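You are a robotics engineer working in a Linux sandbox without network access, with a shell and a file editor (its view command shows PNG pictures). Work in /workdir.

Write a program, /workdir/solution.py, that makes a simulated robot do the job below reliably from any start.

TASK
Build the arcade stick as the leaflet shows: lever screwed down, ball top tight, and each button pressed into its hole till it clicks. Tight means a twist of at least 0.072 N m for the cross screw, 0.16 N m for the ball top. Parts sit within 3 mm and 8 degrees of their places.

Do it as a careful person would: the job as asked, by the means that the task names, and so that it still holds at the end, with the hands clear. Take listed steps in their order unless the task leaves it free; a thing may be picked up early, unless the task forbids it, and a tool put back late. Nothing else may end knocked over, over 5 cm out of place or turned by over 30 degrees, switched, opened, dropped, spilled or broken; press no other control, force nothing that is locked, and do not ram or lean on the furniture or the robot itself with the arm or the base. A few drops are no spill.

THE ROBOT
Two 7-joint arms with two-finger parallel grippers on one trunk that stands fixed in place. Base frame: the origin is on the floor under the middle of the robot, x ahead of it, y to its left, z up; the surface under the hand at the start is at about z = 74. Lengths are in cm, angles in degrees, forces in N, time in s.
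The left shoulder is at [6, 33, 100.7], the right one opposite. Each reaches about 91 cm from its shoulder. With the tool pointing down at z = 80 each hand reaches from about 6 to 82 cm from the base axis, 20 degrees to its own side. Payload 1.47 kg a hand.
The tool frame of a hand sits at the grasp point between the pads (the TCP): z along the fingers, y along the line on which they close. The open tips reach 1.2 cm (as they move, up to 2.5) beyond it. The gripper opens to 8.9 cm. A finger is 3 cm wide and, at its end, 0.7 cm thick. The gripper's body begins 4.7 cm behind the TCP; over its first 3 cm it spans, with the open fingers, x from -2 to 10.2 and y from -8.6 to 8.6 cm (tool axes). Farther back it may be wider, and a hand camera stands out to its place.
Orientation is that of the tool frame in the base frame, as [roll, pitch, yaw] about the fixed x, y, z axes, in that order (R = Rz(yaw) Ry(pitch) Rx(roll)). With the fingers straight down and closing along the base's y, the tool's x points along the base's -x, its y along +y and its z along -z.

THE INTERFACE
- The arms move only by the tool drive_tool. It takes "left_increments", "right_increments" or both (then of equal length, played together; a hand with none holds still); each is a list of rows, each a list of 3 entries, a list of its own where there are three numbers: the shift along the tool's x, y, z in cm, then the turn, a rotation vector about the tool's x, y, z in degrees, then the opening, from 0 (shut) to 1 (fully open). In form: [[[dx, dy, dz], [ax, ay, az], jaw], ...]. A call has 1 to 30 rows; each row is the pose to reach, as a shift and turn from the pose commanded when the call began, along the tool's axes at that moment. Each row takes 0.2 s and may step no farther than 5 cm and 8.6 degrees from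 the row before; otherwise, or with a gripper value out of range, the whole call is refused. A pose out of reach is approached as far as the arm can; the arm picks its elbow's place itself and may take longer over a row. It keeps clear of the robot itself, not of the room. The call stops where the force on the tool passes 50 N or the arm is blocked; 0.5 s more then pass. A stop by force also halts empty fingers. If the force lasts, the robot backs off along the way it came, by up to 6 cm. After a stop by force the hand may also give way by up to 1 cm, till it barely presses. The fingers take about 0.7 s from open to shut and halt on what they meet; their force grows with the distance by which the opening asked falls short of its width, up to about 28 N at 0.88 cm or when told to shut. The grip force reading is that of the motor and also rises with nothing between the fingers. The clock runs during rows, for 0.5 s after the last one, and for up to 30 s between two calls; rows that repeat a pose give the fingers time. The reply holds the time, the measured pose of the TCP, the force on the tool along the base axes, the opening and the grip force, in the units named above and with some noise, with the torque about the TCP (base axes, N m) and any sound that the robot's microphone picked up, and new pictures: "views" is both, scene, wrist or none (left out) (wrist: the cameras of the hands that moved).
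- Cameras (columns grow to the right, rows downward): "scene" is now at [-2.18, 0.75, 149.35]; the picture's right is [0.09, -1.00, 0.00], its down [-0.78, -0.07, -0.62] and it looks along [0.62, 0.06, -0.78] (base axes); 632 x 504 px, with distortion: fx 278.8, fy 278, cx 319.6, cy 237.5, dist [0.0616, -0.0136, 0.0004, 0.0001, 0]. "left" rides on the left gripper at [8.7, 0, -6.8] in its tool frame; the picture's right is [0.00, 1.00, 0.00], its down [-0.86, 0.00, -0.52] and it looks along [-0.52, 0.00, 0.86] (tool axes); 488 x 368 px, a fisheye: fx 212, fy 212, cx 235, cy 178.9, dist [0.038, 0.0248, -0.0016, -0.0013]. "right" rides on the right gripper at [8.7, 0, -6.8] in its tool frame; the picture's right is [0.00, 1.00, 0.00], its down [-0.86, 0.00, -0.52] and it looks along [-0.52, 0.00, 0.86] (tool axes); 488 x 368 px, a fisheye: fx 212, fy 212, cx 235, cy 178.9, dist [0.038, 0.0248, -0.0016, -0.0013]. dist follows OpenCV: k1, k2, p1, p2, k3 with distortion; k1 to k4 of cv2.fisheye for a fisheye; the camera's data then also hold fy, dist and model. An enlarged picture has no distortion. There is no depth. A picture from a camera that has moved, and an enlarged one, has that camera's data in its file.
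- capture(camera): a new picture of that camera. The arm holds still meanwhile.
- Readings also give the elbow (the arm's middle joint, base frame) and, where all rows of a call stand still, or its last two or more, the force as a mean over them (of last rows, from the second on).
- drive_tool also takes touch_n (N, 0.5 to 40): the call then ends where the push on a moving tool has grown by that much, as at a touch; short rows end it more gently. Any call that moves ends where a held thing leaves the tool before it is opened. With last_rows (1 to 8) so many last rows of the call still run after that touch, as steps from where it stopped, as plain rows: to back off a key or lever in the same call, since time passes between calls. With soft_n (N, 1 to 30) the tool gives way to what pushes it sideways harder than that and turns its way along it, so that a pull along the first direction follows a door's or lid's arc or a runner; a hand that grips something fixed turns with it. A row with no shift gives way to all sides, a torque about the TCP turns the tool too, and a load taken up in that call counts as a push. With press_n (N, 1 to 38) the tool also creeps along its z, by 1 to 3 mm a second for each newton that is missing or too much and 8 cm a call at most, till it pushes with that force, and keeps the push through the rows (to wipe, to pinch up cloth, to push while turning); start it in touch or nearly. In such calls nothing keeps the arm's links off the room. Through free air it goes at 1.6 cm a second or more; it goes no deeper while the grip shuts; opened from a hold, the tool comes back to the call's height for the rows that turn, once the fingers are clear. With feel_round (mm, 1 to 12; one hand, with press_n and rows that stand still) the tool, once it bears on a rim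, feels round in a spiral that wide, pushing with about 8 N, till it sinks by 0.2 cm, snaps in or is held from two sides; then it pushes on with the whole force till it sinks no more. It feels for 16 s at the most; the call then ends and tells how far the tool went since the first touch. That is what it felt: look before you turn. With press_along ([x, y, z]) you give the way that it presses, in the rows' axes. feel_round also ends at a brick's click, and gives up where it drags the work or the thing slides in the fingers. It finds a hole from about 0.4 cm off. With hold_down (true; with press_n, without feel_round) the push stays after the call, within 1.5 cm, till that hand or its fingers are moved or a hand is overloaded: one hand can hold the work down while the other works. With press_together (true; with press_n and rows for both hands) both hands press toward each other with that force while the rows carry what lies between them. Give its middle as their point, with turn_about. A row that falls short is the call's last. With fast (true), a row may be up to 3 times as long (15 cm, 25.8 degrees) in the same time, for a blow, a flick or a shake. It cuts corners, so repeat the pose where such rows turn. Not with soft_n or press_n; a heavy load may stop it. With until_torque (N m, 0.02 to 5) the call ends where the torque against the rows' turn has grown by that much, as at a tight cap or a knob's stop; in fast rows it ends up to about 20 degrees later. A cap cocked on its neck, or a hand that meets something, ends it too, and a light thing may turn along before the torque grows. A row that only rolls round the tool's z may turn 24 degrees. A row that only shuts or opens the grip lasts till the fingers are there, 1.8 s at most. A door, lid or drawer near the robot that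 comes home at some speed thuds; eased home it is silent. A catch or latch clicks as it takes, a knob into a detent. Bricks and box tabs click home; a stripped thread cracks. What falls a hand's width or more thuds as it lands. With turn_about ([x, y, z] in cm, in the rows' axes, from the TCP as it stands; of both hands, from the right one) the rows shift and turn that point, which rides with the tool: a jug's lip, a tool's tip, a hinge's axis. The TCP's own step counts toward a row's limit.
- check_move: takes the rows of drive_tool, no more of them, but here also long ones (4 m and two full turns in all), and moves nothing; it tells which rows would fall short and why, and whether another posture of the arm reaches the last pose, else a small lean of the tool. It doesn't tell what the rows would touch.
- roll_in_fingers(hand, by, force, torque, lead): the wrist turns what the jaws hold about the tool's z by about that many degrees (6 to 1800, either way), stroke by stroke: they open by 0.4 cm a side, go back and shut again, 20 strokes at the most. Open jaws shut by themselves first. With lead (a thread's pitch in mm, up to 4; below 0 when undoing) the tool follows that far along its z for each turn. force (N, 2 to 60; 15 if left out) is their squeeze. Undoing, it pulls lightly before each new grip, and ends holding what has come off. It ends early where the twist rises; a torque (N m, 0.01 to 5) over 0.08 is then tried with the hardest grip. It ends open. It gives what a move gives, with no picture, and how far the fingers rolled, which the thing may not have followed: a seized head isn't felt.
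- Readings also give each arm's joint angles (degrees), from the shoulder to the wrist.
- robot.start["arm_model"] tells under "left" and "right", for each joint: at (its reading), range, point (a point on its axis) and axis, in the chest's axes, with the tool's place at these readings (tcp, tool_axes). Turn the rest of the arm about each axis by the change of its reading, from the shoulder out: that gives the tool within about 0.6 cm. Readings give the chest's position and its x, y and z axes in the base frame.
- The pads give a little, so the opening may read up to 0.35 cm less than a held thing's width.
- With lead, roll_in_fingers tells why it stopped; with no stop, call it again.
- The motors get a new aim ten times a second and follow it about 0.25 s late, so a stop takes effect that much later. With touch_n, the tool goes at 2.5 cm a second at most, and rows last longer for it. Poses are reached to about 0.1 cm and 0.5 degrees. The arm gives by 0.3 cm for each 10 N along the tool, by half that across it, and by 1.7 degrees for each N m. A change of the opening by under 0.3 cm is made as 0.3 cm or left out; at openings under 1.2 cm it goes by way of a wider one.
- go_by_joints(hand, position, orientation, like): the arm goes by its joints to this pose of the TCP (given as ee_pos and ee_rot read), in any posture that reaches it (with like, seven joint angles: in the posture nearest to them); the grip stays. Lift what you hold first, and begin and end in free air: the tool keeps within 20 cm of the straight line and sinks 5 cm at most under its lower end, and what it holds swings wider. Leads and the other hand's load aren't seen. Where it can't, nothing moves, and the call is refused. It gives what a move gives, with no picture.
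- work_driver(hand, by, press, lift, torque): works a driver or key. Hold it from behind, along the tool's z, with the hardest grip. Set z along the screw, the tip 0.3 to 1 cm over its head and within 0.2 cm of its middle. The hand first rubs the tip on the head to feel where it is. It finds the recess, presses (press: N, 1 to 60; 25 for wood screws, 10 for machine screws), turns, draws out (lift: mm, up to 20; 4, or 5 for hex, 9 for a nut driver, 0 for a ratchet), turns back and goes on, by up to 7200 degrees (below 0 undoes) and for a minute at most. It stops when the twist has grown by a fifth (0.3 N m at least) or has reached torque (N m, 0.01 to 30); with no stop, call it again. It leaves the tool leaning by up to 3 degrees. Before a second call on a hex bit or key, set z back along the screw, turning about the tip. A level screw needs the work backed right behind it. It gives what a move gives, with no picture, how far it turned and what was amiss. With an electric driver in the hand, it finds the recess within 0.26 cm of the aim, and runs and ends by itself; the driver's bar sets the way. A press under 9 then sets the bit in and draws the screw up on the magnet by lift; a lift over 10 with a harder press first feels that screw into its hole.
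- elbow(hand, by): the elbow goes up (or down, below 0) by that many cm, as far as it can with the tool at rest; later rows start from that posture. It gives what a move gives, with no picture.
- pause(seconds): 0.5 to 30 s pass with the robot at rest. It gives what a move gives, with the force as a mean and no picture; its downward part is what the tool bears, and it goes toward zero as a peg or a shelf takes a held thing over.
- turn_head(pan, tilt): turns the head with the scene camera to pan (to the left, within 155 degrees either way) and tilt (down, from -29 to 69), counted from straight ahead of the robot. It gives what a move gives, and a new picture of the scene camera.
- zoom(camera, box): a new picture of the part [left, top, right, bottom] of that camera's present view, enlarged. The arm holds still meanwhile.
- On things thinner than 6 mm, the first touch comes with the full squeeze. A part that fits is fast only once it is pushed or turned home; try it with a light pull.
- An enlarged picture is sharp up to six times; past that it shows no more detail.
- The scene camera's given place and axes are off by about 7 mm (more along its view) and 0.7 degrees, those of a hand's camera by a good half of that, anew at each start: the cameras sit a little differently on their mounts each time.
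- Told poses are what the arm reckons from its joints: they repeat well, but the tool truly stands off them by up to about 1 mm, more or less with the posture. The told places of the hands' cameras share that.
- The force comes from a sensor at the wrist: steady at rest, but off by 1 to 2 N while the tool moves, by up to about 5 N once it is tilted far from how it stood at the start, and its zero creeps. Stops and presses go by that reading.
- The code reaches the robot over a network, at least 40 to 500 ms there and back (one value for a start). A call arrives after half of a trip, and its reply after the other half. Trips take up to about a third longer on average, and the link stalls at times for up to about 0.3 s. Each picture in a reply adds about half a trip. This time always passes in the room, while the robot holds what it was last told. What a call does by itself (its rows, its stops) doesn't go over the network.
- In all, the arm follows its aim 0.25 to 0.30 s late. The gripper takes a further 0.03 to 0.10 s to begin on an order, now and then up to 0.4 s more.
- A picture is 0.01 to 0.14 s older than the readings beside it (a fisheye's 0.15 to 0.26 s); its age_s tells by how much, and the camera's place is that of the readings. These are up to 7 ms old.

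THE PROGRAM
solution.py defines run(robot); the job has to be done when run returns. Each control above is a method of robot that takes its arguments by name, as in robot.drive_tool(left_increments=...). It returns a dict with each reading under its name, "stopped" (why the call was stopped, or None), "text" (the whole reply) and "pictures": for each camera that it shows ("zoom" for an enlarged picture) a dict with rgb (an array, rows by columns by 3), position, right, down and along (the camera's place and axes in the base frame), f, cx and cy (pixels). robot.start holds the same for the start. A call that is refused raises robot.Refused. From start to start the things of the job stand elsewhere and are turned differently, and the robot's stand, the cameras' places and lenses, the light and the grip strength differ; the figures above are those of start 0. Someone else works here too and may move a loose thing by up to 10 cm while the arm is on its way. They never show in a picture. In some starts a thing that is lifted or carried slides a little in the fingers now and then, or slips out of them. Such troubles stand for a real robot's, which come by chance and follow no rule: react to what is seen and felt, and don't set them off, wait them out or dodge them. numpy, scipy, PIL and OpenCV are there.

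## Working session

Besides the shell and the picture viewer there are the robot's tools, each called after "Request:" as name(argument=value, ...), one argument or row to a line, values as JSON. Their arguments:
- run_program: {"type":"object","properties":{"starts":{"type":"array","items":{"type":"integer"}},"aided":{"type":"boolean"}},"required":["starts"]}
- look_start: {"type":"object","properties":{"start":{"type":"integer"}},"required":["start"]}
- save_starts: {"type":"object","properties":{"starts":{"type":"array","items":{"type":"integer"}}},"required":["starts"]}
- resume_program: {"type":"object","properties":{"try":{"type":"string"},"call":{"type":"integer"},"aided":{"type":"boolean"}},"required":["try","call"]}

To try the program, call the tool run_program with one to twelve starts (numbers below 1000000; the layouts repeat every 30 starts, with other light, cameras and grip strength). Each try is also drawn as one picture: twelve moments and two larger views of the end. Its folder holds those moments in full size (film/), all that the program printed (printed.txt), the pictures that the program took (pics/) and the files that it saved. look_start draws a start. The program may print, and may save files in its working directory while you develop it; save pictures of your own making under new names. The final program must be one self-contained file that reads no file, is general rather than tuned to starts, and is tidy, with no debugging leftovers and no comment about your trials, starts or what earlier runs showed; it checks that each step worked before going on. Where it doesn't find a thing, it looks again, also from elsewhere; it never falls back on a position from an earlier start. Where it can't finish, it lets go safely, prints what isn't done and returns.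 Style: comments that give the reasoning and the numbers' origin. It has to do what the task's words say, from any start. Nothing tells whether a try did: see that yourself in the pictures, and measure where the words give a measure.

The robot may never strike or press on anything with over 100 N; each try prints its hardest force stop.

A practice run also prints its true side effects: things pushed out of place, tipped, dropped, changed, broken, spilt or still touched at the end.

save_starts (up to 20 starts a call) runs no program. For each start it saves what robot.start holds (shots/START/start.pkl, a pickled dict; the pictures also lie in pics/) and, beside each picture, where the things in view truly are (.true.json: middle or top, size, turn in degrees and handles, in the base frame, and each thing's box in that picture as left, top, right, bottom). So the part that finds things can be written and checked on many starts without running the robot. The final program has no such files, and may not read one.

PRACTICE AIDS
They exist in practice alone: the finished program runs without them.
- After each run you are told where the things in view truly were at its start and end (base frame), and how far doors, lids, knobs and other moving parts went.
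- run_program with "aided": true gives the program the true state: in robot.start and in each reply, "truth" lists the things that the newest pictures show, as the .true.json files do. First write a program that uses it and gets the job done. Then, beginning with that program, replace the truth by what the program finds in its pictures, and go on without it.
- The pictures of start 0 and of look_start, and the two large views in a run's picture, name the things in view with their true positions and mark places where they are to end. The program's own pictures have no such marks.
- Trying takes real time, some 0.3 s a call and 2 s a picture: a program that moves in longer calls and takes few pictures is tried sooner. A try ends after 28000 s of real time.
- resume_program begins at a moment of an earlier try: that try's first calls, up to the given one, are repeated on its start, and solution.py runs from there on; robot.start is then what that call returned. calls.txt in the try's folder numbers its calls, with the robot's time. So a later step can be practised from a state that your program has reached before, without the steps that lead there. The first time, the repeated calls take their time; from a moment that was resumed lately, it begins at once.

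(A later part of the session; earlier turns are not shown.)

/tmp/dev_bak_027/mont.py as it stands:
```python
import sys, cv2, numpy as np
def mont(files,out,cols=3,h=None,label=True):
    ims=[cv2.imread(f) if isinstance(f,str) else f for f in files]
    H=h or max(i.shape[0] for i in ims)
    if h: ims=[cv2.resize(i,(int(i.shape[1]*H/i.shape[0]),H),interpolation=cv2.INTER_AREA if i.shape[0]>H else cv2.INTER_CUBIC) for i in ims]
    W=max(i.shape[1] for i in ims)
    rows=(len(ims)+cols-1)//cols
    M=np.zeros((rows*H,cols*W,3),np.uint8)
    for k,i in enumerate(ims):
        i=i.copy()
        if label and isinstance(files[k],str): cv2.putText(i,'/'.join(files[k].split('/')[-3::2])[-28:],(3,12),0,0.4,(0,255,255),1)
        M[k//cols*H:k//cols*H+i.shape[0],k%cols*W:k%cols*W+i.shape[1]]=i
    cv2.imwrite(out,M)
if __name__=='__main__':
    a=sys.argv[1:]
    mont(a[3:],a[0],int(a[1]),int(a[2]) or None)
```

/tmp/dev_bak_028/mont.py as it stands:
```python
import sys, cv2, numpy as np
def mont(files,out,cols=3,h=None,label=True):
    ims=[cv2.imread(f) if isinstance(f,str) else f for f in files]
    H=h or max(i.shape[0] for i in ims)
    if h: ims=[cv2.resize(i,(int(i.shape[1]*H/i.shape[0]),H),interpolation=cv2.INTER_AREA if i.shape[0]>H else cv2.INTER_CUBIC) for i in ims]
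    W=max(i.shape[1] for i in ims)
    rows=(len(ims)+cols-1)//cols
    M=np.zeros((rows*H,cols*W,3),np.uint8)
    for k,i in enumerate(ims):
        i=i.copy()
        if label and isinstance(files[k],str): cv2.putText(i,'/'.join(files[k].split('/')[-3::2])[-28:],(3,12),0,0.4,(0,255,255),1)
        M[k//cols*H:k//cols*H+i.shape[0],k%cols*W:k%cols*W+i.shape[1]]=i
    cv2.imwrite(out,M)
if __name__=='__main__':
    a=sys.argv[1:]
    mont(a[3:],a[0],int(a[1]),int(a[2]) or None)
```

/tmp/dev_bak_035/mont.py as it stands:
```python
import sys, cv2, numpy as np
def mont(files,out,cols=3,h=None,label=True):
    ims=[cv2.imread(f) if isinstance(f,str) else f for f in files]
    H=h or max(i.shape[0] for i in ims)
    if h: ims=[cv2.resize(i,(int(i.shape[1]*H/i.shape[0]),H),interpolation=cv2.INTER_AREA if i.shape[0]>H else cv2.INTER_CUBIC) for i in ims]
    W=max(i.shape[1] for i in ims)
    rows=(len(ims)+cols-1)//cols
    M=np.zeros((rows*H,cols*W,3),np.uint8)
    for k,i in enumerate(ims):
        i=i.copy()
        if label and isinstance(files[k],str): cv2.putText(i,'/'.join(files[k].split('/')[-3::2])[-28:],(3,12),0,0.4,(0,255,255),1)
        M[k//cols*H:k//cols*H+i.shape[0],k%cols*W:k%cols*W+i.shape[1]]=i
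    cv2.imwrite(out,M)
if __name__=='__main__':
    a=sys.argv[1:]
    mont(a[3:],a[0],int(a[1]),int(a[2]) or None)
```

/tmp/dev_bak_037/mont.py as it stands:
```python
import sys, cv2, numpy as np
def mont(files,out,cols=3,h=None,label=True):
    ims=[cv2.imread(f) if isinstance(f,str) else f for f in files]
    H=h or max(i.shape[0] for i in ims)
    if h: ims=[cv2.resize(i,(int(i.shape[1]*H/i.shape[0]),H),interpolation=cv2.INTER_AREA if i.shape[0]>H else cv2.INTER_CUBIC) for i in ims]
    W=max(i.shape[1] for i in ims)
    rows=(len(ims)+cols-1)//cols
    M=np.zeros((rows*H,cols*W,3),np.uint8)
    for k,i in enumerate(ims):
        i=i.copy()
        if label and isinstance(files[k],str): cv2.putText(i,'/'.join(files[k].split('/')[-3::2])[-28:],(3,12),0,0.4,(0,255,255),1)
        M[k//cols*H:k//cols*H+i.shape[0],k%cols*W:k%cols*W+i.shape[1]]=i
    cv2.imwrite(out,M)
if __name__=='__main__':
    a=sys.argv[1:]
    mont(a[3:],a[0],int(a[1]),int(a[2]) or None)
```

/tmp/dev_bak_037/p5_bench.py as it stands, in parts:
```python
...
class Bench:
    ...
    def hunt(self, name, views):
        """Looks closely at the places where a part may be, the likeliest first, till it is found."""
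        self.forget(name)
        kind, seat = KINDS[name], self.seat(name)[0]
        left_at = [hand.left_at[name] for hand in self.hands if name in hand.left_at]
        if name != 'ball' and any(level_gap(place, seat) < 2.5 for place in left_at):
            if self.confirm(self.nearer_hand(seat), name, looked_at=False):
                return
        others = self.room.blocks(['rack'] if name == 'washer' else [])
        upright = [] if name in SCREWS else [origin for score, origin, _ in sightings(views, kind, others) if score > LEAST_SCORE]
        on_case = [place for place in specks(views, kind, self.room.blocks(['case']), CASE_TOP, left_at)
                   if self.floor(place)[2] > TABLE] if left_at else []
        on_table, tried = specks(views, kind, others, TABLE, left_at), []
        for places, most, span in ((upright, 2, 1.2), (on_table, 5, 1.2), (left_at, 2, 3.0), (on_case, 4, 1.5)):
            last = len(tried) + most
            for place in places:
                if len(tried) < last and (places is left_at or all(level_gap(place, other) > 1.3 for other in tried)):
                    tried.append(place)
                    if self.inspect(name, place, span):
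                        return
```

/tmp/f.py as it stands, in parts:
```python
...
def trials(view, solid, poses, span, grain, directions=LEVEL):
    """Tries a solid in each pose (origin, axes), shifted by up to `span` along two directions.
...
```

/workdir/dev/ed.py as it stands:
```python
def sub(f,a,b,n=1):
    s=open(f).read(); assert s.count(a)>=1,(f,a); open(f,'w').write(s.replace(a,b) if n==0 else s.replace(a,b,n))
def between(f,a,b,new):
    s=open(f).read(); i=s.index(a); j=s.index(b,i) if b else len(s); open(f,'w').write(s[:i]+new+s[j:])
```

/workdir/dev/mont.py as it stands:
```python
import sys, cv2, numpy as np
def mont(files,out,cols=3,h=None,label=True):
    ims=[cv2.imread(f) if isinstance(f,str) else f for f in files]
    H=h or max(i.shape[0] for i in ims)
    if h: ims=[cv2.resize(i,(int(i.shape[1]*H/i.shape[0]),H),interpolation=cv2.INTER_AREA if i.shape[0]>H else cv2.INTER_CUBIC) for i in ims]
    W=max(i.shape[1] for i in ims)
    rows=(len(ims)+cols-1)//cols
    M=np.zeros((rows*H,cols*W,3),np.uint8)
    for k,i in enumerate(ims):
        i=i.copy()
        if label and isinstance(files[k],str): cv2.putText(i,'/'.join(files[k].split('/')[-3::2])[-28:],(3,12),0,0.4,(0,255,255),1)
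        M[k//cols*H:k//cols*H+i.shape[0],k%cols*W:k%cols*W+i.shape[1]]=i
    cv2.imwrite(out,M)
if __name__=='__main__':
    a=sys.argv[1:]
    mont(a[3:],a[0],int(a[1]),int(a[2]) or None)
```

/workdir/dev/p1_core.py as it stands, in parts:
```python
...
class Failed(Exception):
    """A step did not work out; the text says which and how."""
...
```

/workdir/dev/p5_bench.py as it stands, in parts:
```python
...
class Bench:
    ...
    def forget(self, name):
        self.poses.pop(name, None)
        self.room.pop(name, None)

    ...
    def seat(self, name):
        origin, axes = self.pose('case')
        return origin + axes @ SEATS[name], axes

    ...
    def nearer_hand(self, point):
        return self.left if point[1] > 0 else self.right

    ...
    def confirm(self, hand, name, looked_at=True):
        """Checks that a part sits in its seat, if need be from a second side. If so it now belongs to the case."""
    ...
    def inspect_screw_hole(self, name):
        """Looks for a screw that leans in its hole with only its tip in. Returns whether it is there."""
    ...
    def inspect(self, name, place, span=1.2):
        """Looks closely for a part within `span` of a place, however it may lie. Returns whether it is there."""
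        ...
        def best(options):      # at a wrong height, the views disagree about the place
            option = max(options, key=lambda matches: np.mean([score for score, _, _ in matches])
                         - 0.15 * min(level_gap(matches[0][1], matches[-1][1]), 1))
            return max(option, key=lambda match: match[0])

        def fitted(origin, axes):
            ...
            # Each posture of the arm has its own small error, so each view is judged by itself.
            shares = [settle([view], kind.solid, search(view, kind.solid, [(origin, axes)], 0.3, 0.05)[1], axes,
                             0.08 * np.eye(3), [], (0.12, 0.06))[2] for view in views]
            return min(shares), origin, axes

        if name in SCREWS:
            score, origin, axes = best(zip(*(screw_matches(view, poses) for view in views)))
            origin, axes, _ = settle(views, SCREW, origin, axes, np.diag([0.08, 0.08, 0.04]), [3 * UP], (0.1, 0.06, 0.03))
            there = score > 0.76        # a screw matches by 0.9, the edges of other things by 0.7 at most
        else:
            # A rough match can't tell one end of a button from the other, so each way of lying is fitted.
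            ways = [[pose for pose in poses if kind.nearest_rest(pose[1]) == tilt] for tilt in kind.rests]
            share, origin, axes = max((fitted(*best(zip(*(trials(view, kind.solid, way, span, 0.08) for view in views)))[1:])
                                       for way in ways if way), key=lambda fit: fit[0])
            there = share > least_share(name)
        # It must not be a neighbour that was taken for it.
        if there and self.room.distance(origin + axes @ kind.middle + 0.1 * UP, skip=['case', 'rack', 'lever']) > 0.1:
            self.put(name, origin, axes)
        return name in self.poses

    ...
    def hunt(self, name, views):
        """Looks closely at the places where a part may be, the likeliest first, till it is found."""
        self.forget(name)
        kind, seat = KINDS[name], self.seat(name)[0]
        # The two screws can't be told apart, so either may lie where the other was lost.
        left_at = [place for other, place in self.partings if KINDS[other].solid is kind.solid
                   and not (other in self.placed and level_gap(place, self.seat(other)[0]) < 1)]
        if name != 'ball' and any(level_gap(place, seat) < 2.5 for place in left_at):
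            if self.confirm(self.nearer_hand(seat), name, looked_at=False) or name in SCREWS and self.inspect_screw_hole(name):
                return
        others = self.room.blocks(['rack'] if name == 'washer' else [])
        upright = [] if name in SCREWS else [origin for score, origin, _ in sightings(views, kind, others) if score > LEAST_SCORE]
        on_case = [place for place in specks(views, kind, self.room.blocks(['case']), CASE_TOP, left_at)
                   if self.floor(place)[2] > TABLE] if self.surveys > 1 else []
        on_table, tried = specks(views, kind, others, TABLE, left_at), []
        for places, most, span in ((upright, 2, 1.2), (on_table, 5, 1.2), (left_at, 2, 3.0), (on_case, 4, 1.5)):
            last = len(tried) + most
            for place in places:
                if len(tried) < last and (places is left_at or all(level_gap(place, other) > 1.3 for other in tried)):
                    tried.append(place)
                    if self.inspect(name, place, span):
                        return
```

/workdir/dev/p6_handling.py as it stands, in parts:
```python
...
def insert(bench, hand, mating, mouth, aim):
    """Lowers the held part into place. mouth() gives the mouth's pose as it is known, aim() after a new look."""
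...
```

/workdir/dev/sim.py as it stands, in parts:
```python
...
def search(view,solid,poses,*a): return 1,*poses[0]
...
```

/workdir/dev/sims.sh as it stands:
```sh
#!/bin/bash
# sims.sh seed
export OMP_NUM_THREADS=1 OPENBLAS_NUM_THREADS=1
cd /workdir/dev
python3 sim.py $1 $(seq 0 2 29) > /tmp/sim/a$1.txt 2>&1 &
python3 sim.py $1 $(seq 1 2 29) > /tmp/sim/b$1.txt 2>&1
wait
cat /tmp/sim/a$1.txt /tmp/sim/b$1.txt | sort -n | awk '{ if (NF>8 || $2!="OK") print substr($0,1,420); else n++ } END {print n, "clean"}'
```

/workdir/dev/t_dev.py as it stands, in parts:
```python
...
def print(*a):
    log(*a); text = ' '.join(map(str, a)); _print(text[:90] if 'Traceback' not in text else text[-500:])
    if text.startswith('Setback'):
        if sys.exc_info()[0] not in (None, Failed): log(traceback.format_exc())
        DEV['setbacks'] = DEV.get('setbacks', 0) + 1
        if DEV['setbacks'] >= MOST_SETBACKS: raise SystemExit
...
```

```bash
cd /workdir/dev && python3 - <<'E'
from ed import *
sub('p5_bench.py','''            there = score > 0.76        # a screw matches by 0.9, the edges of other things by 0.7 at most
''','''            there = score > 0.76        # a screw matches by 0.9, the edges of other things by 0.7 at most
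            if not there and floor > TABLE:
                # Up on the case, holes and edges draw any rough match to themselves, so each direction is fitted.
                options = zip(*(trials(view, SCREW, poses, span, 0.08) for view in views))
                share, origin, axes = max((fitted(*best([option])[1:]) for option in options), key=lambda fit: fit[0])
                there = share > 0.55
''')
E
cat dev.sh; cat t_dev.py; sed -n 312,330p ../runs/043_start237/calls.txt | cut -c1-200; ls ../runs/044_start237; head -12 ../runs/044_start237/log.txt | cut -c1-200
```

```text
#!/bin/bash
# dev.sh [run_dir step [stop]] -> solution.py with instrumentation; prints the call to resume from
cd /workdir/dev; cat p?_*.py t_dev.py > /workdir/solution.py
if [ -n "$1" ]; then python3 - "$@" <<'P'
import sys,pickle,base64,glob
d=glob.glob(f'/workdir/runs/{sys.argv[1]}*')[0]; k=int(sys.argv[2]); b=open(f'{d}/s{k:02d}.pkl','rb').read()
open('/workdir/solution.py','a').write(f"import base64\nRESUME=({k},pickle.loads(base64.b64decode({base64.b64encode(b)!r})))\nSTOP_AT={sys.argv[3] if len(sys.argv)>3 else 99}\n")
print(d,'call',pickle.loads(b)['calls'])
P
fi
[ -f extra.py ] && cat extra.py >> /workdir/solution.py
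python3 undef.py /workdir/solution.py; echo built


# ================= dev instrumentation (never in the final file)
import sys, pickle, time, traceback, os, functools
np.set_printoptions(precision=2, suppress=True, linewidth=170)
TRUTH = {}; DEV = dict(n=0, calls=0, bench=None, clock=0, last=None, t0=time.time())
TN = {'case':'arcade stick case','block':'tool block','rack':'screw holder','washer':'dust washer','lever':'joystick lever','ball':'ball top','driver':'electric cross screwdriver',**{n:n+' push button' for n in BUTTON_HOLES}}
TC = {'case':(0.15,0,-2.6),'block':(0,0,3.5),'rack':(0,0,1.65),'washer':(0,0,-.1),'lever':(0,0,3.7),'ball':(0,0,0),'driver':(0,0,15.3),**{n:(0,0,1.57) for n in BUTTON_HOLES},**{n:(0,0,-.48) for n in SCREWS}}
def note(reply):
    t = reply.get('truth') or []
    t = t['things'] if isinstance(t, dict) else t
    for x in t:
        if x['name'] != 'cross screw': TRUTH[x['name']] = x
    if t: TRUTH['screws'] = [x for x in t if x['name'] == 'cross screw'] or TRUTH.get('screws', [])
    DEV['clock'] = reply.get('clock', DEV['clock'])
    return reply
def err(name, o, A):
    c = o + A @ TC[name]
    x = min(TRUTH.get('screws', []), key=lambda s: np.linalg.norm(c - s['centre']), default=None) if name in SCREWS else TRUTH.get(TN[name])
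    if not x: return f'at {c}'
    s = f"err {c - x['centre']} tilt {math.degrees(math.acos(min(1, A[2,2]))):.1f}/{x.get('tilt')}"
    if name == 'driver' and 'electric cross screwdriver shaft' in TRUTH and level_gap(TRUTH['electric cross screwdriver shaft']['pivot'], x['centre']) < 2: s += f" tip {o - TRUTH['electric cross screwdriver shaft']['pivot']}"
    if KINDS[name].period and name not in SCREWS: s += f" yaw {wrap(bearing(A[:,0]) - x['yaw'], KINDS[name].period):.1f}"
    return s
_print = print
def log(*a):
    with open('log.txt', 'a') as f: _print(f"[{DEV['calls']} {DEV['clock']:.0f}s]", *a, file=f)
def print(*a):
    log(*a); text = ' '.join(map(str, a)); _print(text[:90] if 'Traceback' not in text else text[-500:])
    if text.startswith('Setback'):
        if sys.exc_info()[0] not in (None, Failed): log(traceback.format_exc())
        DEV['setbacks'] = DEV.get('setbacks', 0) + 1
        if DEV['setbacks'] >= MOST_SETBACKS: raise SystemExit
MOST_SETBACKS = 4
class Spy:
    def __init__(self, robot): self._r = robot; self.start = robot.start; self.Refused = robot.Refused
    def __getattr__(self, k):
        f = getattr(self._r, k)
        def g(**kw):
            try: r = note(f(**kw))
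            except self.Refused as e: log('REFUSED', k, e, kw if k == 'go_by_joints' else '', [h.joints for h in DEV['bench'].hands]); raise
            DEV['calls'] += 1
            st = r.get('stopped')
            if 'out of reach' in r['text'] or 'fall short' in r['text']: log(' short', k, [l for l in r['text'].split('\n') if 'out of reach' in l or 'fall short' in l][0][-150:])
            if k == 'go_by_joints' and min(h.position[0] for h in DEV['bench'].hands if h.name == kw['hand']) > 31: log(' joints from afar', kw['hand'])
            if k in ('work_driver', 'roll_in_fingers'): log(k, '|', st, '|', r.get('heard'), r.get('turned'), '|', [l for l in r['text'].split('\n') if not l.startswith(('clock','left_','right_','chest','head','heard','stopped','turned'))])
            elif 'feel_round' in kw: log('  feel', [l for l in r['text'].split('\n') if 'first touch' in l], str(st)[28:70])
            elif r.get('heard') or (st and 'as much as was asked' not in st): log('!!', k, st, r.get('heard'))
            return r
        return g
_settle = settle
def settle(views, solid, origin, axes, *a, **k):
    r = _settle(views, solid, origin, axes, *a, **k); DEV['last'] = (views, solid, r, origin); return r
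def mark(tag):
    views, solid, (o, A, q), o0 = DEV['last']
    for v in views[:2]:
        im = np.ascontiguousarray(v.rgb.astype(np.uint8)[:, :, ::-1]); out, seen, _ = solid.outline(o, A, v, True)
        for p in v.project(out[seen, 0]):
            if np.abs(p).max() < 5000: cv2.circle(im, tuple(np.round(p * 16).astype(int)), 14, (0, 255, 0), -1, cv2.LINE_AA, 4)
        DEV['n'] += 1; name = f"{DEV['n']:03d}_{tag.replace(' ', '')}"
        cv2.imwrite(f'm{name}.jpg', im)
        d = dict(v.__dict__); d['rgb'] = d['rgb'].astype(np.uint8)
        pickle.dump((d, o, A, o0, dict(TRUTH)), open(f'v{name}.pkl', 'wb'))
    return f"#{DEV['n']} q {q:.2f}"
def after(owner, fname, fn):
    f = getattr(owner, fname) if owner else globals()[fname]
    @functools.wraps(f)
    def g(*a, **k):
        r = None
        try:
            r = f(*a, **k); return r
        finally:
            try: fn(r, *a, **k)
            except Exception as e: print('log error', fname, repr(e))
    setattr(owner, fname, g) if owner else globals().__setitem__(fname, g)
after(Bench, 'sight', lambda r, b, h, n, *a, **k: log(' sight', h.name[0], n, mark('sight_' + n), err(n, *DEV['last'][2][:2])))
after(Bench, 'sight_held', lambda r, b, h: log(' held', h.held.name, mark('held_' + h.held.name), 'hold', h.held.origin + h.held.axes @ h.held.grip.point, 'z', h.held.axes[:, 2], err(h.held.name, *DEV['last'][2][:2])))
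after(Bench, 'seen_seated', lambda r, b, h, n: log(' seat', n, r, 'h', round(DEV['last'][2][0][2] - b.seat(n)[0][2], 2), mark('seat_' + n), err(n, *DEV['last'][2][:2])))
after(Bench, 'inspect', lambda r, b, n, p, *a, **k: log(' inspect', n, p, r, mark('inspect_' + n), err(n, *DEV['last'][2][:2])))
after(Bench, 'circle_ball', lambda r, b: log(' circle', r, err('ball', *b.poses['ball']), round(bearing(b.poses['ball'][1][:, 2]))))
def _surveyed(r, b):
    bad = []
    for n in KINDS:
        x = TRUTH.get(TN.get(n))
        if n not in b.poses: bad.append(n + ' MISSING')
        elif x and level_gap(b.poses[n][0], x['centre']) > .7: bad.append(n + ' ' + err(n, *b.poses[n]))
    log(' survey', bad)
after(Bench, 'survey', _surveyed)
after(None, 'close_on', lambda r, b, n, g, h, lean, k: log(' grip', n, h.name[0], 'lean', lean, 'reach', round(level_gap(h.position, h.arm.shoulder)), 'w', h.width, 'at', h.position))
after(None, 'plan_slide', lambda r, b: log(' slide', r))
after(None, 'set_down', lambda r, b, h, t: log(' set down', h.position))
after(Hand, 'lower', lambda r, h, p, A, **k: (r or h.held) and log('  lower', 'touch' if r else 'free', 'off', h.position - p, 'F', h.force))
def _rested(r, h):
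    if not r:
        log(' REST FAILED', h.name, h.joints, h.position)
        pickle.dump((h.name, h.joints, h.position, h.axes, h.width, h.opening, {k: [b.__dict__ for b in v] for k, v in h.room.items()}), open(f"rest{DEV['calls']}.pkl", 'wb'))
after(Hand, 'rest', _rested)
after(Hand, 'travel', lambda r, h, p, A, s=0: r and abs(h.joints[4] - h.arm.upright_postures(p[None], A[None])[0][0][4]) > 90 and log(' flipped', h.name, h.joints, h.arm.polar(p, A).round()))
_persist = persist
def persist(bench, step, *a):
    DEV['bench'] = bench
    log('STEP', step.__name__, *a, f"(real {time.time() - DEV['t0']:.0f})")
    state = dict(poses=bench.poses, room={k: [b.__dict__ for b in v] for k, v in bench.room.items() if k == 'leaflet'}, placed=bench.placed, surveys=bench.surveys, green=bench.green_side, calls=DEV['calls'],
                 hands=[(h.opening, h.camera.error, h.camera.mount, h.held and (h.held.name, h.held.origin, h.held.axes)) for h in bench.hands],
                 start={k: v for k, v in bench.robot.start.items() if k in ('arm_model', 'chest position')},
                 lens={k: {a: (b if a != 'rgb' else np.zeros(b.shape[:2] + (0,))) for a, b in p.items()} for k, p in bench.robot.start['pictures'].items()})
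    DEV['step'] = DEV.get('step', -1) + 1
    pickle.dump(state, open(f"s{DEV['step']:02d}.pkl", 'wb'))
    if DEV['step'] < RESUME[0]: return
    if DEV['step'] >= STOP_AT: raise SystemExit
    return _persist(bench, step, *a)
RESUME = (0, None); STOP_AT = 99
_run = run; _init = Bench.__init__
def _revive(self, robot):
    st = RESUME[1]
    if st:
        now = robot.pause(seconds=.5); robot.start = {**now, **st['start'], 'pictures': st['lens']}; DEV['calls'] = st['calls'] + 1
    _init(self, robot)
    if st:
        self.placed, self.surveys, self.green_side = st['placed'], st['surveys'], st.get('green', np.array([1., 0, 0]))
        for n, p in st['poses'].items(): self.put(n, *p)
        d = st['room']['leaflet'][0]; A = turn(bearing(d['axes'][:, 0]) * UP)
        self.room['leaflet'] = [LeafletBlock(at_height(d['centre'] - 10 * A[:, 1], TABLE), A, 0.4)]
        for h, (op, e, m, held) in zip(self.hands, st['hands']):
            h.opening, h.camera.error, h.camera.mount = op, e, m
            h.held = held and Held(held[0], FITTING_GRIPS[held[0]], *held[1:], 0)
Bench.__init__ = _revive
def run(robot):
    note(robot.start)
    try: _run(Spy(robot))
    except SystemExit: pass
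    except Exception: print(traceback.format_exc())
    log('END', f"real {time.time() - DEV['t0']:.0f}")
312 555.3 s zoom
313 556.8 s drive_tool
314 558.2 s drive_tool
315 561.2 s drive_tool
316 563.2 s drive_tool
317 565.0 s drive_tool
318 567.4 s drive_tool
319 568.8 s pause
320 569.3 s zoom
321 570.1 s check_move
322 572.6 s drive_tool
323 574.0 s pause
324 574.5 s zoom
325 576.1 s pause
326 576.7 s zoom
327 579.6 s drive_tool
328 580.0 s check_move
329 585.3 s drive_tool
330 587.4 s go_by_joints
calls.txt
film
film.png
log.txt
m001_sight_driver.jpg
m002_inspect_red.jpg
m003_inspect_ball.jpg
m004_inspect_firstscrew.jpg
m005_inspect_firstscrew.jpg
m006_inspect_firstscrew.jpg
m007_inspect_secondscrew.jpg
m008_inspect_secondscrew.jpg
m009_inspect_secondscrew.jpg
m010_inspect_secondscrew.jpg
m011_inspect_secondscrew.jpg
m012_inspect_secondscrew.jpg
m013_sight_lever.jpg
m014_sight_lever.jpg
m015_held_lever.jpg
m016_sight_case.jpg
m017_seat_lever.jpg
m018_sight_firstscrew.jpg
m019_sight_case.jpg
m020_held_firstscrew.jpg
m021_held_firstscrew.jpg
m022_sight_case.jpg
m023_seat_firstscrew.jpg
m024_sight_secondscrew.jpg
m025_sight_case.jpg
m026_held_secondscrew.jpg
m027_held_secondscrew.jpg
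m028_sight_case.jpg
m029_seat_secondscrew.jpg
m030_sight_driver.jpg
m031_held_driver.jpg
m032_held_driver.jpg
m033_sight_case.jpg
m034_held_driver.jpg
m035_held_driver.jpg
m036_sight_case.jpg
m037_held_driver.jpg
m038_held_driver.jpg
m039_sight_block.jpg
m040_sight_washer.jpg
m041_held_washer.jpg
m042_sight_case.jpg
m043_seat_washer.jpg
m044_sight_ball.jpg
m045_sight_ball.jpg
m046_sight_ball.jpg
m047_sight_ball.jpg
m048_held_ball.jpg
m049_sight_case.jpg
m050_seat_ball.jpg
m051_sight_white.jpg
m052_held_white.jpg
m053_sight_case.jpg
m054_seat_white.jpg
m055_sight_grey.jpg
m056_held_grey.jpg
m057_sight_case.jpg
m058_seat_grey.jpg
m059_sight_red.jpg
m060_held_red.jpg
m061_sight_case.jpg
m062_seat_red.jpg
m063_sight_yellow.jpg
m064_held_yellow.jpg
m065_sight_case.jpg
m066_held_yellow.jpg
m067_sight_case.jpg
m068_held_yellow.jpg
m069_sight_case.jpg
m070_held_yellow.jpg
m071_sight_case.jpg
m072_seat_yellow.jpg
m073_sight_green.jpg
m074_held_green.jpg
m075_sight_case.jpg
m076_seat_green.jpg
m077_sight_blue.jpg
m078_held_blue.jpg
m079_sight_case.jpg
m080_seat_blue.jpg
m081_sight_orange.jpg
m082_held_orange.jpg
m083_sight_case.jpg
m084_held_orange.jpg
m085_sight_case.jpg
m086_held_orange.jpg
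m087_sight_case.jpg
m088_held_orange.jpg
m089_sight_case.jpg
m090_seat_orange.jpg
m091_sight_pink.jpg
m092_held_pink.jpg
m093_sight_case.jpg
m094_seat_pink.jpg
pics
printed.txt
s00.pkl
s01.pkl
s02.pkl
s03.pkl
s04.pkl
s05.pkl
s06.pkl
s07.pkl
s08.pkl
s09.pkl
s10.pkl
s11.pkl
s12.pkl
s13.pkl
s14.pkl
s15.pkl
s16.pkl
s17.pkl
s18.pkl
s19.pkl
s20.pkl
s21.pkl
s22.pkl
s23.pkl
s24.pkl
s25.pkl
solution.py
v001_sight_driver.pkl
v002_inspect_red.pkl
v003_inspect_ball.pkl
v004_inspect_firstscrew.pkl
v005_inspect_firstscrew.pkl
v006_inspect_firstscrew.pkl
v007_inspect_secondscrew.pkl
v008_inspect_secondscrew.pkl
v009_inspect_secondscrew.pkl
v010_inspect_secondscrew.pkl
v011_inspect_secondscrew.pkl
v012_inspect_secondscrew.pkl
v013_sight_lever.pkl
v014_sight_lever.pkl
v015_held_lever.pkl
v016_sight_case.pkl
v017_seat_lever.pkl
v018_sight_firstscrew.pkl
v019_sight_case.pkl
v020_held_firstscrew.pkl
v021_held_firstscrew.pkl
v022_sight_case.pkl
v023_seat_firstscrew.pkl
v024_sight_secondscrew.pkl
v025_sight_case.pkl
v026_held_secondscrew.pkl
v027_held_secondscrew.pkl
v028_sight_case.pkl
v029_seat_secondscrew.pkl
v030_sight_driver.pkl
v031_held_driver.pkl
v032_held_driver.pkl
v033_sight_case.pkl
v034_held_driver.pkl
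v035_held_driver.pkl
v036_sight_case.pkl
v037_held_driver.pkl
v038_held_driver.pkl
v039_sight_block.pkl
v040_sight_washer.pkl
v041_held_washer.pkl
v042_sight_case.pkl
v043_seat_washer.pkl
v044_sight_ball.pkl
v045_sight_ball.pkl
v046_sight_ball.pkl
v047_sight_ball.pkl
v048_held_ball.pkl
v049_sight_case.pkl
v050_seat_ball.pkl
v051_sight_white.pkl
v052_held_white.pkl
v053_sight_case.pkl
v054_seat_white.pkl
v055_sight_grey.pkl
v056_held_grey.pkl
v057_sight_case.pkl
v058_seat_grey.pkl
v059_sight_red.pkl
v060_held_red.pkl
v061_sight_case.pkl
v062_seat_red.pkl
v063_sight_yellow.pkl
v064_held_yellow.pkl
v065_sight_case.pkl
v066_held_yellow.pkl
v067_sight_case.pkl
v068_held_yellow.pkl
v069_sight_case.pkl
v070_held_yellow.pkl
v071_sight_case.pkl
v072_seat_yellow.pkl
v073_sight_green.pkl
v074_held_green.pkl
v075_sight_case.pkl
v076_seat_green.pkl
v077_sight_blue.pkl
v078_held_blue.pkl
v079_sight_case.pkl
v080_seat_blue.pkl
v081_sight_orange.pkl
v082_held_orange.pkl
v083_sight_case.pkl
v084_held_orange.pkl
v085_sight_case.pkl
v086_held_orange.pkl
v087_sight_case.pkl
v088_held_orange.pkl
v089_sight_case.pkl
v090_seat_orange.pkl
v091_sight_pink.pkl
v092_held_pink.pkl
v093_sight_case.pkl
v094_seat_pink.pkl
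[0 0s] STEP survey (real 0)
[103 185s]  sight l driver #1 q 0.77 err [0.03 0.14 0.02] tilt 0.0/0 tip [-0.07  0.14  0.02] yaw 0.5
[111 206s]  inspect red [74.56  0.65 74.  ] True #2 q 0.24 err [-0.03 -0.23 -0.09] tilt 180.0/0
[119 223s]  inspect ball [69.33 41.09 75.66] True #3 q 0.94 err [0.07 0.16 0.02] tilt 0.0/0
[119 223s]  inspect first screw [84.33  9.4  74.35] False #4 q 0.94 err [22.07 22.76  0.94] tilt 0.0/80
[127 239s]  inspect first screw [65.23 35.5  74.35] True #6 q 0.42 err [0.14 0.07 0.06] tilt 80.0/80
[127 239s]  inspect second screw [84.33  9.4  74.35] False #8 q 0.42 err [0.14 0.07 0.06] tilt 80.0/80
[127 239s]  inspect second screw [ 92.28 -21.47  74.35] False #10 q 0.42 err [0.14 0.07 0.06] tilt 80.0/80
[135 255s]  inspect second screw [48.03 18.1  74.35] True #12 q 0.50 err [0.1  0.11 0.1 ] tilt 80.0/80
[135 255s]  survey []
[135 255s] STEP bring_case_within_reach (real 240)
[135 255s] STEP set_lever_in lever (real 240)
```

```bash
cd /workdir/dev && python3 - <<'E'
from ed import *
sub('p5_bench.py','''            if self.confirm(self.nearer_hand(seat), name, looked_at=False) or name in SCREWS and self.inspect_screw_hole(name):
                return
''','''            if self.confirm(self.nearer_hand(seat), name, looked_at=False):
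                return
            if name in SCREWS and (self.inspect_screw_hole(name) or self.inspect(name, seat, 3.0)):
                return
''')
E
cat > extra.py <<'E'
_ssi = set_screw_in
once = []
def set_screw_in(bench, name):
    if not once:
        once.append(1); bench.partings.insert(0, (name, bench.seat(name)[0])); bench.forget(name); bench.left.opening = FULL_OPEN
        raise Failed('test')
    return _ssi(bench, name)
SEATING_STEPS = (set_lever_in, set_screw_in, put_washer_on, set_button_in)
E
./dev.sh 044_start237 3 7; rm extra.py
```

```text
/workdir/runs/044_start237 call 176
built
```

Request:
resume_program(
  try="043_start237",
  call=320,
  aided=true,
)

```text
start 237: the program ran to its end; ended at 1210 s after 354 calls; force stops 0; side effects: stick tools power is still touched; picture: runs/049_start237/film.png
truly, at the start (base frame, cm): arcade stick case middle [53.7, 1.2, 76.6], turned -15.0 degrees; joystick lever middle [86.0, 31.2, 77.7], turned -26.0 degrees; dust washer middle [64.7, 24.9, 76.9], turned -87.0 degrees; ball top middle [69.2, 40.9, 75.7], turned -14.0 degrees; pink push button middle [74.4, -26.2, 75.6], turned 52.0 degrees; white push button middle [62.2, -27.4, 75.6], turned -73.0 degrees; green push button middle [63.5, -20.7, 75.6], turned -108.0 degrees; blue push button middle [46.9, -15.9, 75.6], turned -102.0 degrees; red push button middle [74.5, 0.5, 75.6], turned 157.0 degrees; grey push button middle [71.0, -15.5, 75.6], turned 119.0 degrees; orange push button middle [74.2, 17.8, 75.6], turned 37.0 degrees; yellow push button middle [54.5, -16.9, 75.6], turned 175.0 degrees; electric cross screwdriver middle [47.1, 30.6, 89.9], turned -117.0 degrees; way bar (green end pushed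 in: it drives in; red: o middle [46.7, 30.8, 84.8], slid to 0.5 (shut -0.5, open 0.5); electric cross screwdriver shaft middle [47.2, 30.6, 79.5], turned to -0.0 degrees (shut 0.0, open 360.0); tool block middle [47.2, 30.6, 77.5], turned -117.0 degrees
truly, at the end (base frame, cm): arcade stick case middle [53.7, 1.2, 76.6], turned -15.0 degrees; joystick lever middle [46.0, 3.5, 79.9], turned -15.0 degrees; dust washer middle [64.7, 24.9, 76.9], turned -87.0 degrees; cross screw middle [45.1, 0.2, 79.0], turned 121.0 degrees; cross screw middle [46.8, 6.7, 79.0], turned -138.0 degrees; ball top middle [64.2, 41.5, 75.6], turned 111.0 degrees; pink push button middle [74.4, -26.2, 75.6], turned 52.0 degrees; white push button middle [62.2, -27.4, 75.6], turned -73.0 degrees; green push button middle [63.5, -20.7, 75.6], turned -108.0 degrees; blue push button middle [46.9, -15.9, 75.6], turned -102.0 degrees; red push button middle [74.5, 0.5, 75.6], turned 157.0 degrees; grey push button middle [71.0, -15.5, 75.6], turned 119.0 degrees; orange push button middle [74.2, 17.8, 75.6], turned 37.0 degrees; yellow push button middle [54.5, -16.9, 75.6], turned 175.0 degrees; electric cross screwdriver middle [45.4, -0.2, 98.3], turned -136.0 degrees; way bar (green end pushed in: it drives in; red: o middle [45.0, 0.2, 93.2], slid to 0.5 (shut -0.5, open 0.5)
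truly, parts that move: way bar (green end pushed in: it drives in; red: o slides from -5 (shut) to 5 (open) mm: 5 at the start, 5 to 5 on the way, 5 at the end; electric cross screwdriver shaft turns from 0 (shut) to 360 (open) degrees: -0 at the start, -0 to -0 on the way, -0 at the end
Setback: test.
```

```bash
cd /workdir && cut -c1-230 runs/049_start237/log.txt
```

```text
[177 571s] STEP survey (real 13)
[177 571s] STEP bring_case_within_reach (real 13)
[177 571s] STEP set_lever_in lever (real 13)
[177 571s] STEP set_screw_in first screw (real 13)
[177 571s] Setback: test.
[264 704s]  sight l driver #1 q 0.74 err [0.03 0.15 0.01] tilt 0.0/0 tip [-0.07  0.15  0.01] yaw 0.6
[272 737s]  inspect red [74.5   0.56 74.  ] True #2 q 0.34 err [-0.   -0.19 -0.04] tilt 180.0/0
[280 756s]  inspect ball [64.32 41.56 75.66] True #3 q 0.88 err [ 0.09  0.13 -0.02] tilt 0.0/118
[284 764s]  sight l case #4 q 1.00 err [0.12 0.09 0.04] tilt 0.0/0 yaw -0.3
[286 766s]  seat first screw False h -0.08 #5 q 0.13 err [-1.58  0.11 -0.87] tilt 0.0/80
[302 796s]  inspect first screw [46.83  6.71 79.45] True #6 q 0.42 err [-0.31 -0.06  0.59] tilt 180.0/80
[311 827s]  inspect second screw [47.4  18.42 74.35] True #8 q 0.57 err [0.09 0.09 0.12] tilt 80.0/80
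[311 827s]  survey []
[317 842s]  sight r first screw #9 q 0.80 err [-0.03 -0.04  0.08] tilt 80.0/80
[320 850s]  grip first screw r lean 0 reach 60 w 0.92 at [50.09  7.35 82.07]
[325 858s]  sight r case #10 q 0.99 err [ 0.   -0.    0.12] tilt 0.0/0 yaw -0.2
[335 878s]  held first screw #11 q 0.89 hold [-1.15  0.01  2.  ] z [ 0.13  0.02 -0.99] err [0.1  0.08 0.08] tilt 7.6/8
[339 887s]  held first screw #12 q 0.68 hold [-1.24  0.01  2.04] z [ 0.21  0.02 -0.98] err [-0.23 -0.08  0.08] tilt 4.7/1
[343 890s]  sight r case #13 q 1.00 err [0.04 0.05 0.11] tilt 0.0/0 yaw -0.3
[348 898s]   lower touch off [0.02 0.03 1.02] F [1.1 0.6 0.7]
[353 903s]  held first screw #14 q 0.80 hold [-1.24 -0.01  2.09] z [ 0.16  0.02 -0.99] err [-0.14 -0.03  0.02] tilt 3.1/5
[357 907s]  sight r case #15 q 1.00 err [0.05 0.01 0.1 ] tilt 0.0/0 yaw -0.3
[362 916s]   lower touch off [0.01 0.1  0.65] F [1.1 0.3 0.5]
[367 922s]  held first screw #16 q 0.78 hold [-1.19  0.01  2.04] z [ 0.19  0.01 -0.98] err [-0.14 -0.01  0.06] tilt 1.6/2
[371 926s]  sight r case #17 q 1.00 err [0.07 0.02 0.1 ] tilt 0.0/0 yaw -0.3
[376 935s]   lower touch off [0.   0.02 1.03] F [0.9 0.6 0.6]
[381 940s]  held first screw #18 q 0.74 hold [-1.22  0.01  2.01] z [ 0.19  0.02 -0.98] err [-0.1   0.02  0.05] tilt 0.7/2
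[385 944s]  sight r case #19 q 1.00 err [0.06 0.01 0.1 ] tilt 0.0/0 yaw -0.3
[390 952s]   lower touch off [ 0.08 -0.01  0.75] F [1.  0.6 0.9]
[395 957s]  held first screw #20 q 0.66 hold [-1.26  0.02  2.1 ] z [ 0.22  0.02 -0.98] err [-0.17 -0.09 -0.03] tilt 1.4/3
[399 961s]  sight r case #21 q 1.00 err [0.04 0.01 0.1 ] tilt 0.0/0 yaw -0.3
[404 969s]   lower touch off [0.   0.01 0.93] F [1.1 0.3 0.8]
[409 974s]  held first screw #22 q 0.76 hold [-1.18  0.04  2.05] z [ 0.14  0.01 -0.99] err [-0.12 -0.08  0.03] tilt 4.6/4
[413 978s]  sight r case #23 q 1.00 err [0.06 0.03 0.09] tilt 0.0/0 yaw -0.4
[418 986s]   lower touch off [0.06 0.03 0.71] F [1.  0.5 1. ]
[423 992s]  held first screw #24 q 0.78 hold [-1.15  0.03  2.  ] z [ 0.14  0.01 -0.99] err [ 0.01 -0.06  0.09] tilt 0.4/1
[427 996s]  sight r case #25 q 1.00 err [0.06 0.03 0.1 ] tilt 0.0/0 yaw -0.2
[432 1004s]   lower touch off [0.07 0.04 1.05] F [0.8 0.6 0.6]
[437 1010s]  held first screw #26 q 0.75 hold [-1.17  0.03  1.95] z [ 0.2   0.01 -0.98] err [-0.1  -0.01  0.09] tilt 3.8/1
[441 1014s]  sight r case #27 q 1.00 err [0.04 0.05 0.09] tilt 0.0/0 yaw -0.3
[446 1023s]   lower touch off [ 0.04 -0.05  0.21] F [1.2 0.3 0.7]
[451 1031s]  seat first screw True h 0.43 #28 q 0.77 err [-0.04  0.02 -0.01] tilt 0.0/0
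[451 1031s] STEP set_screw_in second screw (real 485)
[455 1037s]  sight r second screw #29 q 0.70 err [-0.    0.07  0.15] tilt 80.0/80
[458 1044s]  grip second screw r lean 0 reach 66 w 0.88 at [48.68 17.47 76.59]
[463 1053s]  sight r case #30 q 0.99 err [-0.02  0.05  0.14] tilt 0.0/0 yaw -0.1
[473 1073s]  held second screw #31 q 0.79 hold [-1.12  0.01  2.03] z [ 0.21 -0.   -0.98] err [ 0.05 -0.01  0.07] tilt 11.6/12
[477 1080s]  held second screw #32 q 0.82 hold [-1.09  0.01  2.03] z [ 0.2   0.   -0.98] err [ 0.05 -0.07  0.07] tilt 0.1/1
[481 1084s]  sight r case #33 q 0.99 err [ 0.08 -0.01  0.07] tilt 0.0/0 yaw -0.4
[486 1094s]   lower touch off [-0.05 -0.01  0.17] F [-0.6  0.4  0.3]
[491 1102s]  seat second screw True h 0.48 #34 q 0.78 err [-0.04 -0.05  0.01] tilt 0.0/0
[491 1102s] STEP drive_screw first screw (real 568)
[498 1115s]  sight l driver #35 q 0.81 err [0.03 0.1  0.08] tilt 0.0/0 tip [-0.07  0.1   0.08] yaw 0.5
[501 1124s]  grip driver l lean 0 reach 41 w 4.2 at [47.11 30.74 94.27]
[508 1135s]  held driver #37 q 0.82 hold [ 0.05  0.01 -0.13] z [-0.02  0.   -1.  ] err [0.08 0.01 0.22] tilt 0.8/0 yaw -0.3
[512 1139s]  sight l case #38 q 0.93 err [0.21 0.07 0.01] tilt 0.0/0 yaw 0.1
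[515 1169s] work_driver | the twist has grown | click 0.0 | []
[516 1170s] STEP drive_screw second screw (real 643)
[522 1177s]  held driver #40 q 0.92 hold [ 0.05 -0.01  0.02] z [-0.02  0.   -1.  ] err [0.02 0.01 0.09] tilt 0.2/1 yaw 0.1
[526 1181s]  sight l case #41 q 1.00 err [0.15 0.06 0.01] tilt 0.0/0 yaw -0.3
[529 1208s] work_driver | the twist has grown | click 0.0 | []
[530 1210s] STEP put_driver_back (real 693)
[530 1210s] END real 693
```

```bash
cd /workdir/dev && python3 mont.py /tmp/m.png 4 380 ../runs/049_start237/m0{11,12,14,16,18,24,26,32}_held*.jpg && echo ok
```

```text
ok
```

View /tmp/m.png

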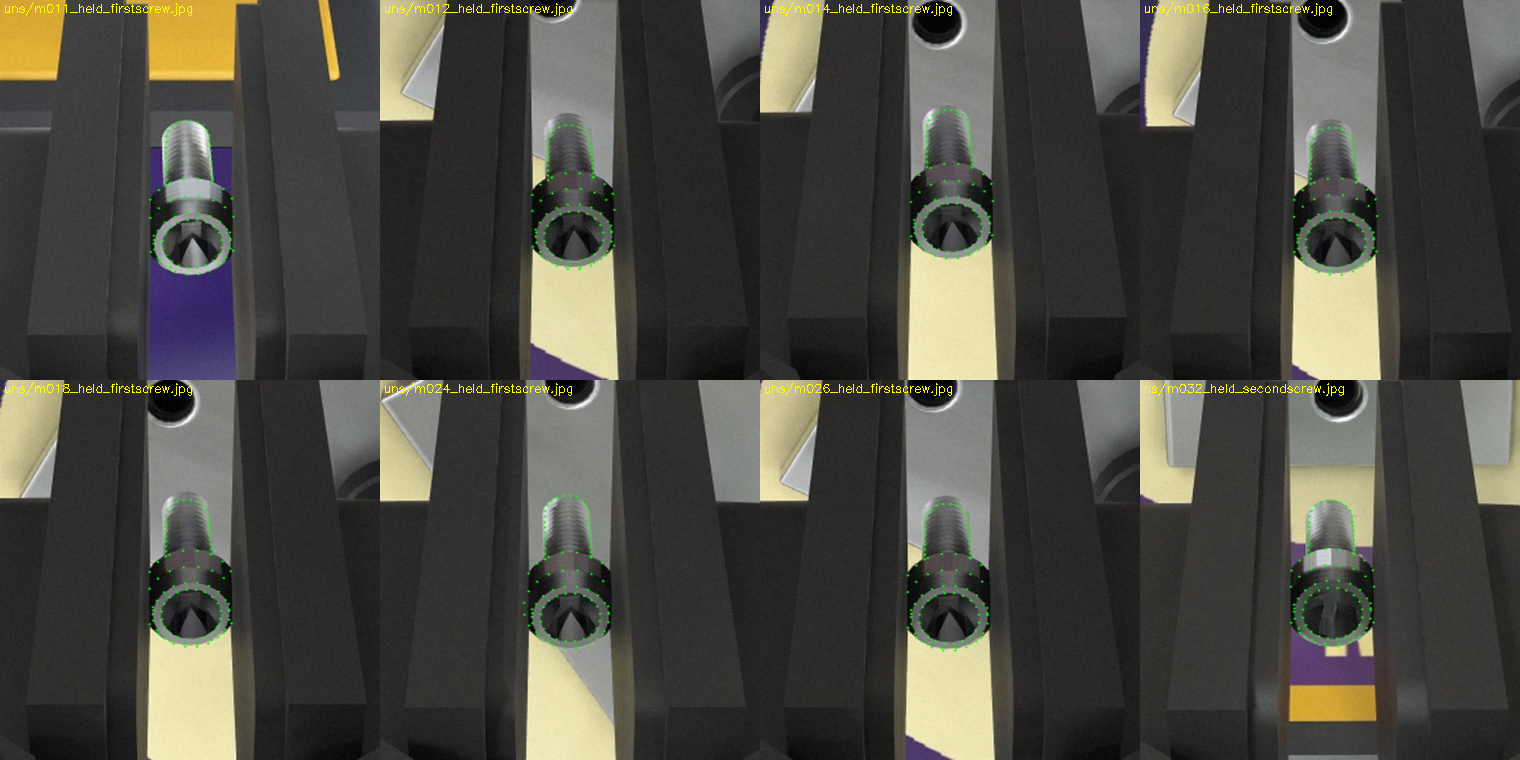

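```bash
cd /workdir && python3 - <<'E'
import glob,re,collections
cnt=collections.Counter(); offs=[]
for f in sorted(glob.glob('runs/0[34]*/log.txt')):
    cur=None; seq=[]
    for l in open(f):
        if 'STEP' in l:
            if cur and seq: 
                cnt[len(seq)]+=1
                if len(seq)>1: print(f[5:18],cur,seq)
            cur='screw' if 'set_screw_in' in l else None; seq=[]; on=False
        elif cur and 'held' in l and 'screw' in l: on=True
        elif cur and 'set down' in l: on=False; seq=seq[:-1]
        elif cur and on and 'lower' in l:
            m=re.search(r'off \[(.*?)\]',l); z=float(m.group(1).split()[2]); seq.append(z); offs.append(z)
print(cnt)
E
```

```text
038_start144/ screw [0.14, 0.78, 0.77, 0.76, 0.01]
038_start145/ screw [0.38, -0.22, 0.04]
038_start149/ screw [0.43, 0.47, 0.5, 0.48, -0.03]
040_start201/ screw [0.33, 0.43, 0.75, -0.13]
040_start203/ screw [0.7, 0.43, 0.46, 0.02]
040_start204/ screw [0.55, 0.07]
040_start205/ screw [0.49, 0.13]
040_start208/ screw [0.47, 0.5, 0.03]
041_start210/ screw [0.81, -0.03]
041_start210/ screw [0.87, 0.8, -0.05]
041_start218/ screw [0.63, -0.09]
041_start218/ screw [0.51, -0.07]
044_start234/ screw [0.44, 0.47, 0.15]
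049_start237/ screw [1.02, 0.65, 1.03, 0.75, 0.93, 0.71, 1.05, 0.21]
Counter({1: 77, 2: 5, 3: 4, 5: 2, 4: 2, 8: 1})
```

```bash
cd /workdir/dev && time timeout 560 ./sims.sh 7
```

```text
5_7 OK 871 54s slips 1 shoves 1 [742] noway blue right -35 [56. 56. 77. -0. 35.  0.] | [742] noway blue right -35 [56. 56. 77. -0. 35.  0.] | [742] noway blue right -35 [56. 56. 77. -0. 35.  0.] | [742] noway blue right -35 [56. 56. 77. -0. 35.  0.]
7_7 FAIL 1101 33s slips 2 shoves 1 [656] Setback: neither hand can get at the second screw. | [766] Setback: neither hand can get at the second screw. | [877] Setback: neither hand can get at the second screw. | [987] Setback: neither hand can get at the second screw. | [1097] Setback: neither hand can get at the second screw. | [1097] Not done: set the second screw in; drive the first screw; drive the second screw; 
17_7 FAIL 803 29s slips 1 shoves 0 [343] Setback: neither hand can get at the second screw. | [457] Setback: neither hand can get at the second screw. | [571] Setback: neither hand can get at the second screw. | [685] Setback: neither hand can get at the second screw. | [799] Setback: neither hand can get at the second screw. | [799] Not done: set the second screw in; drive the first screw; drive the second screw; pu
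28_7 OK 954 29s slips 0 shoves 3 [186] noway second screw left 15 [  -7.   65.   77.  -10.   11. -137.] | [186] noway second screw left 15 [  -7.   65.   77.  -10.   11. -137.] | [186] noway second screw left 15 [  -7.   65.   77.  -10.   11. -137.] | [186] noway second screw left 15 [  -7.   65.   77.  -10.   11. -137.]
26 clean
real	7m33.524s
user	13m49.413s
sys	0m0.766s
```

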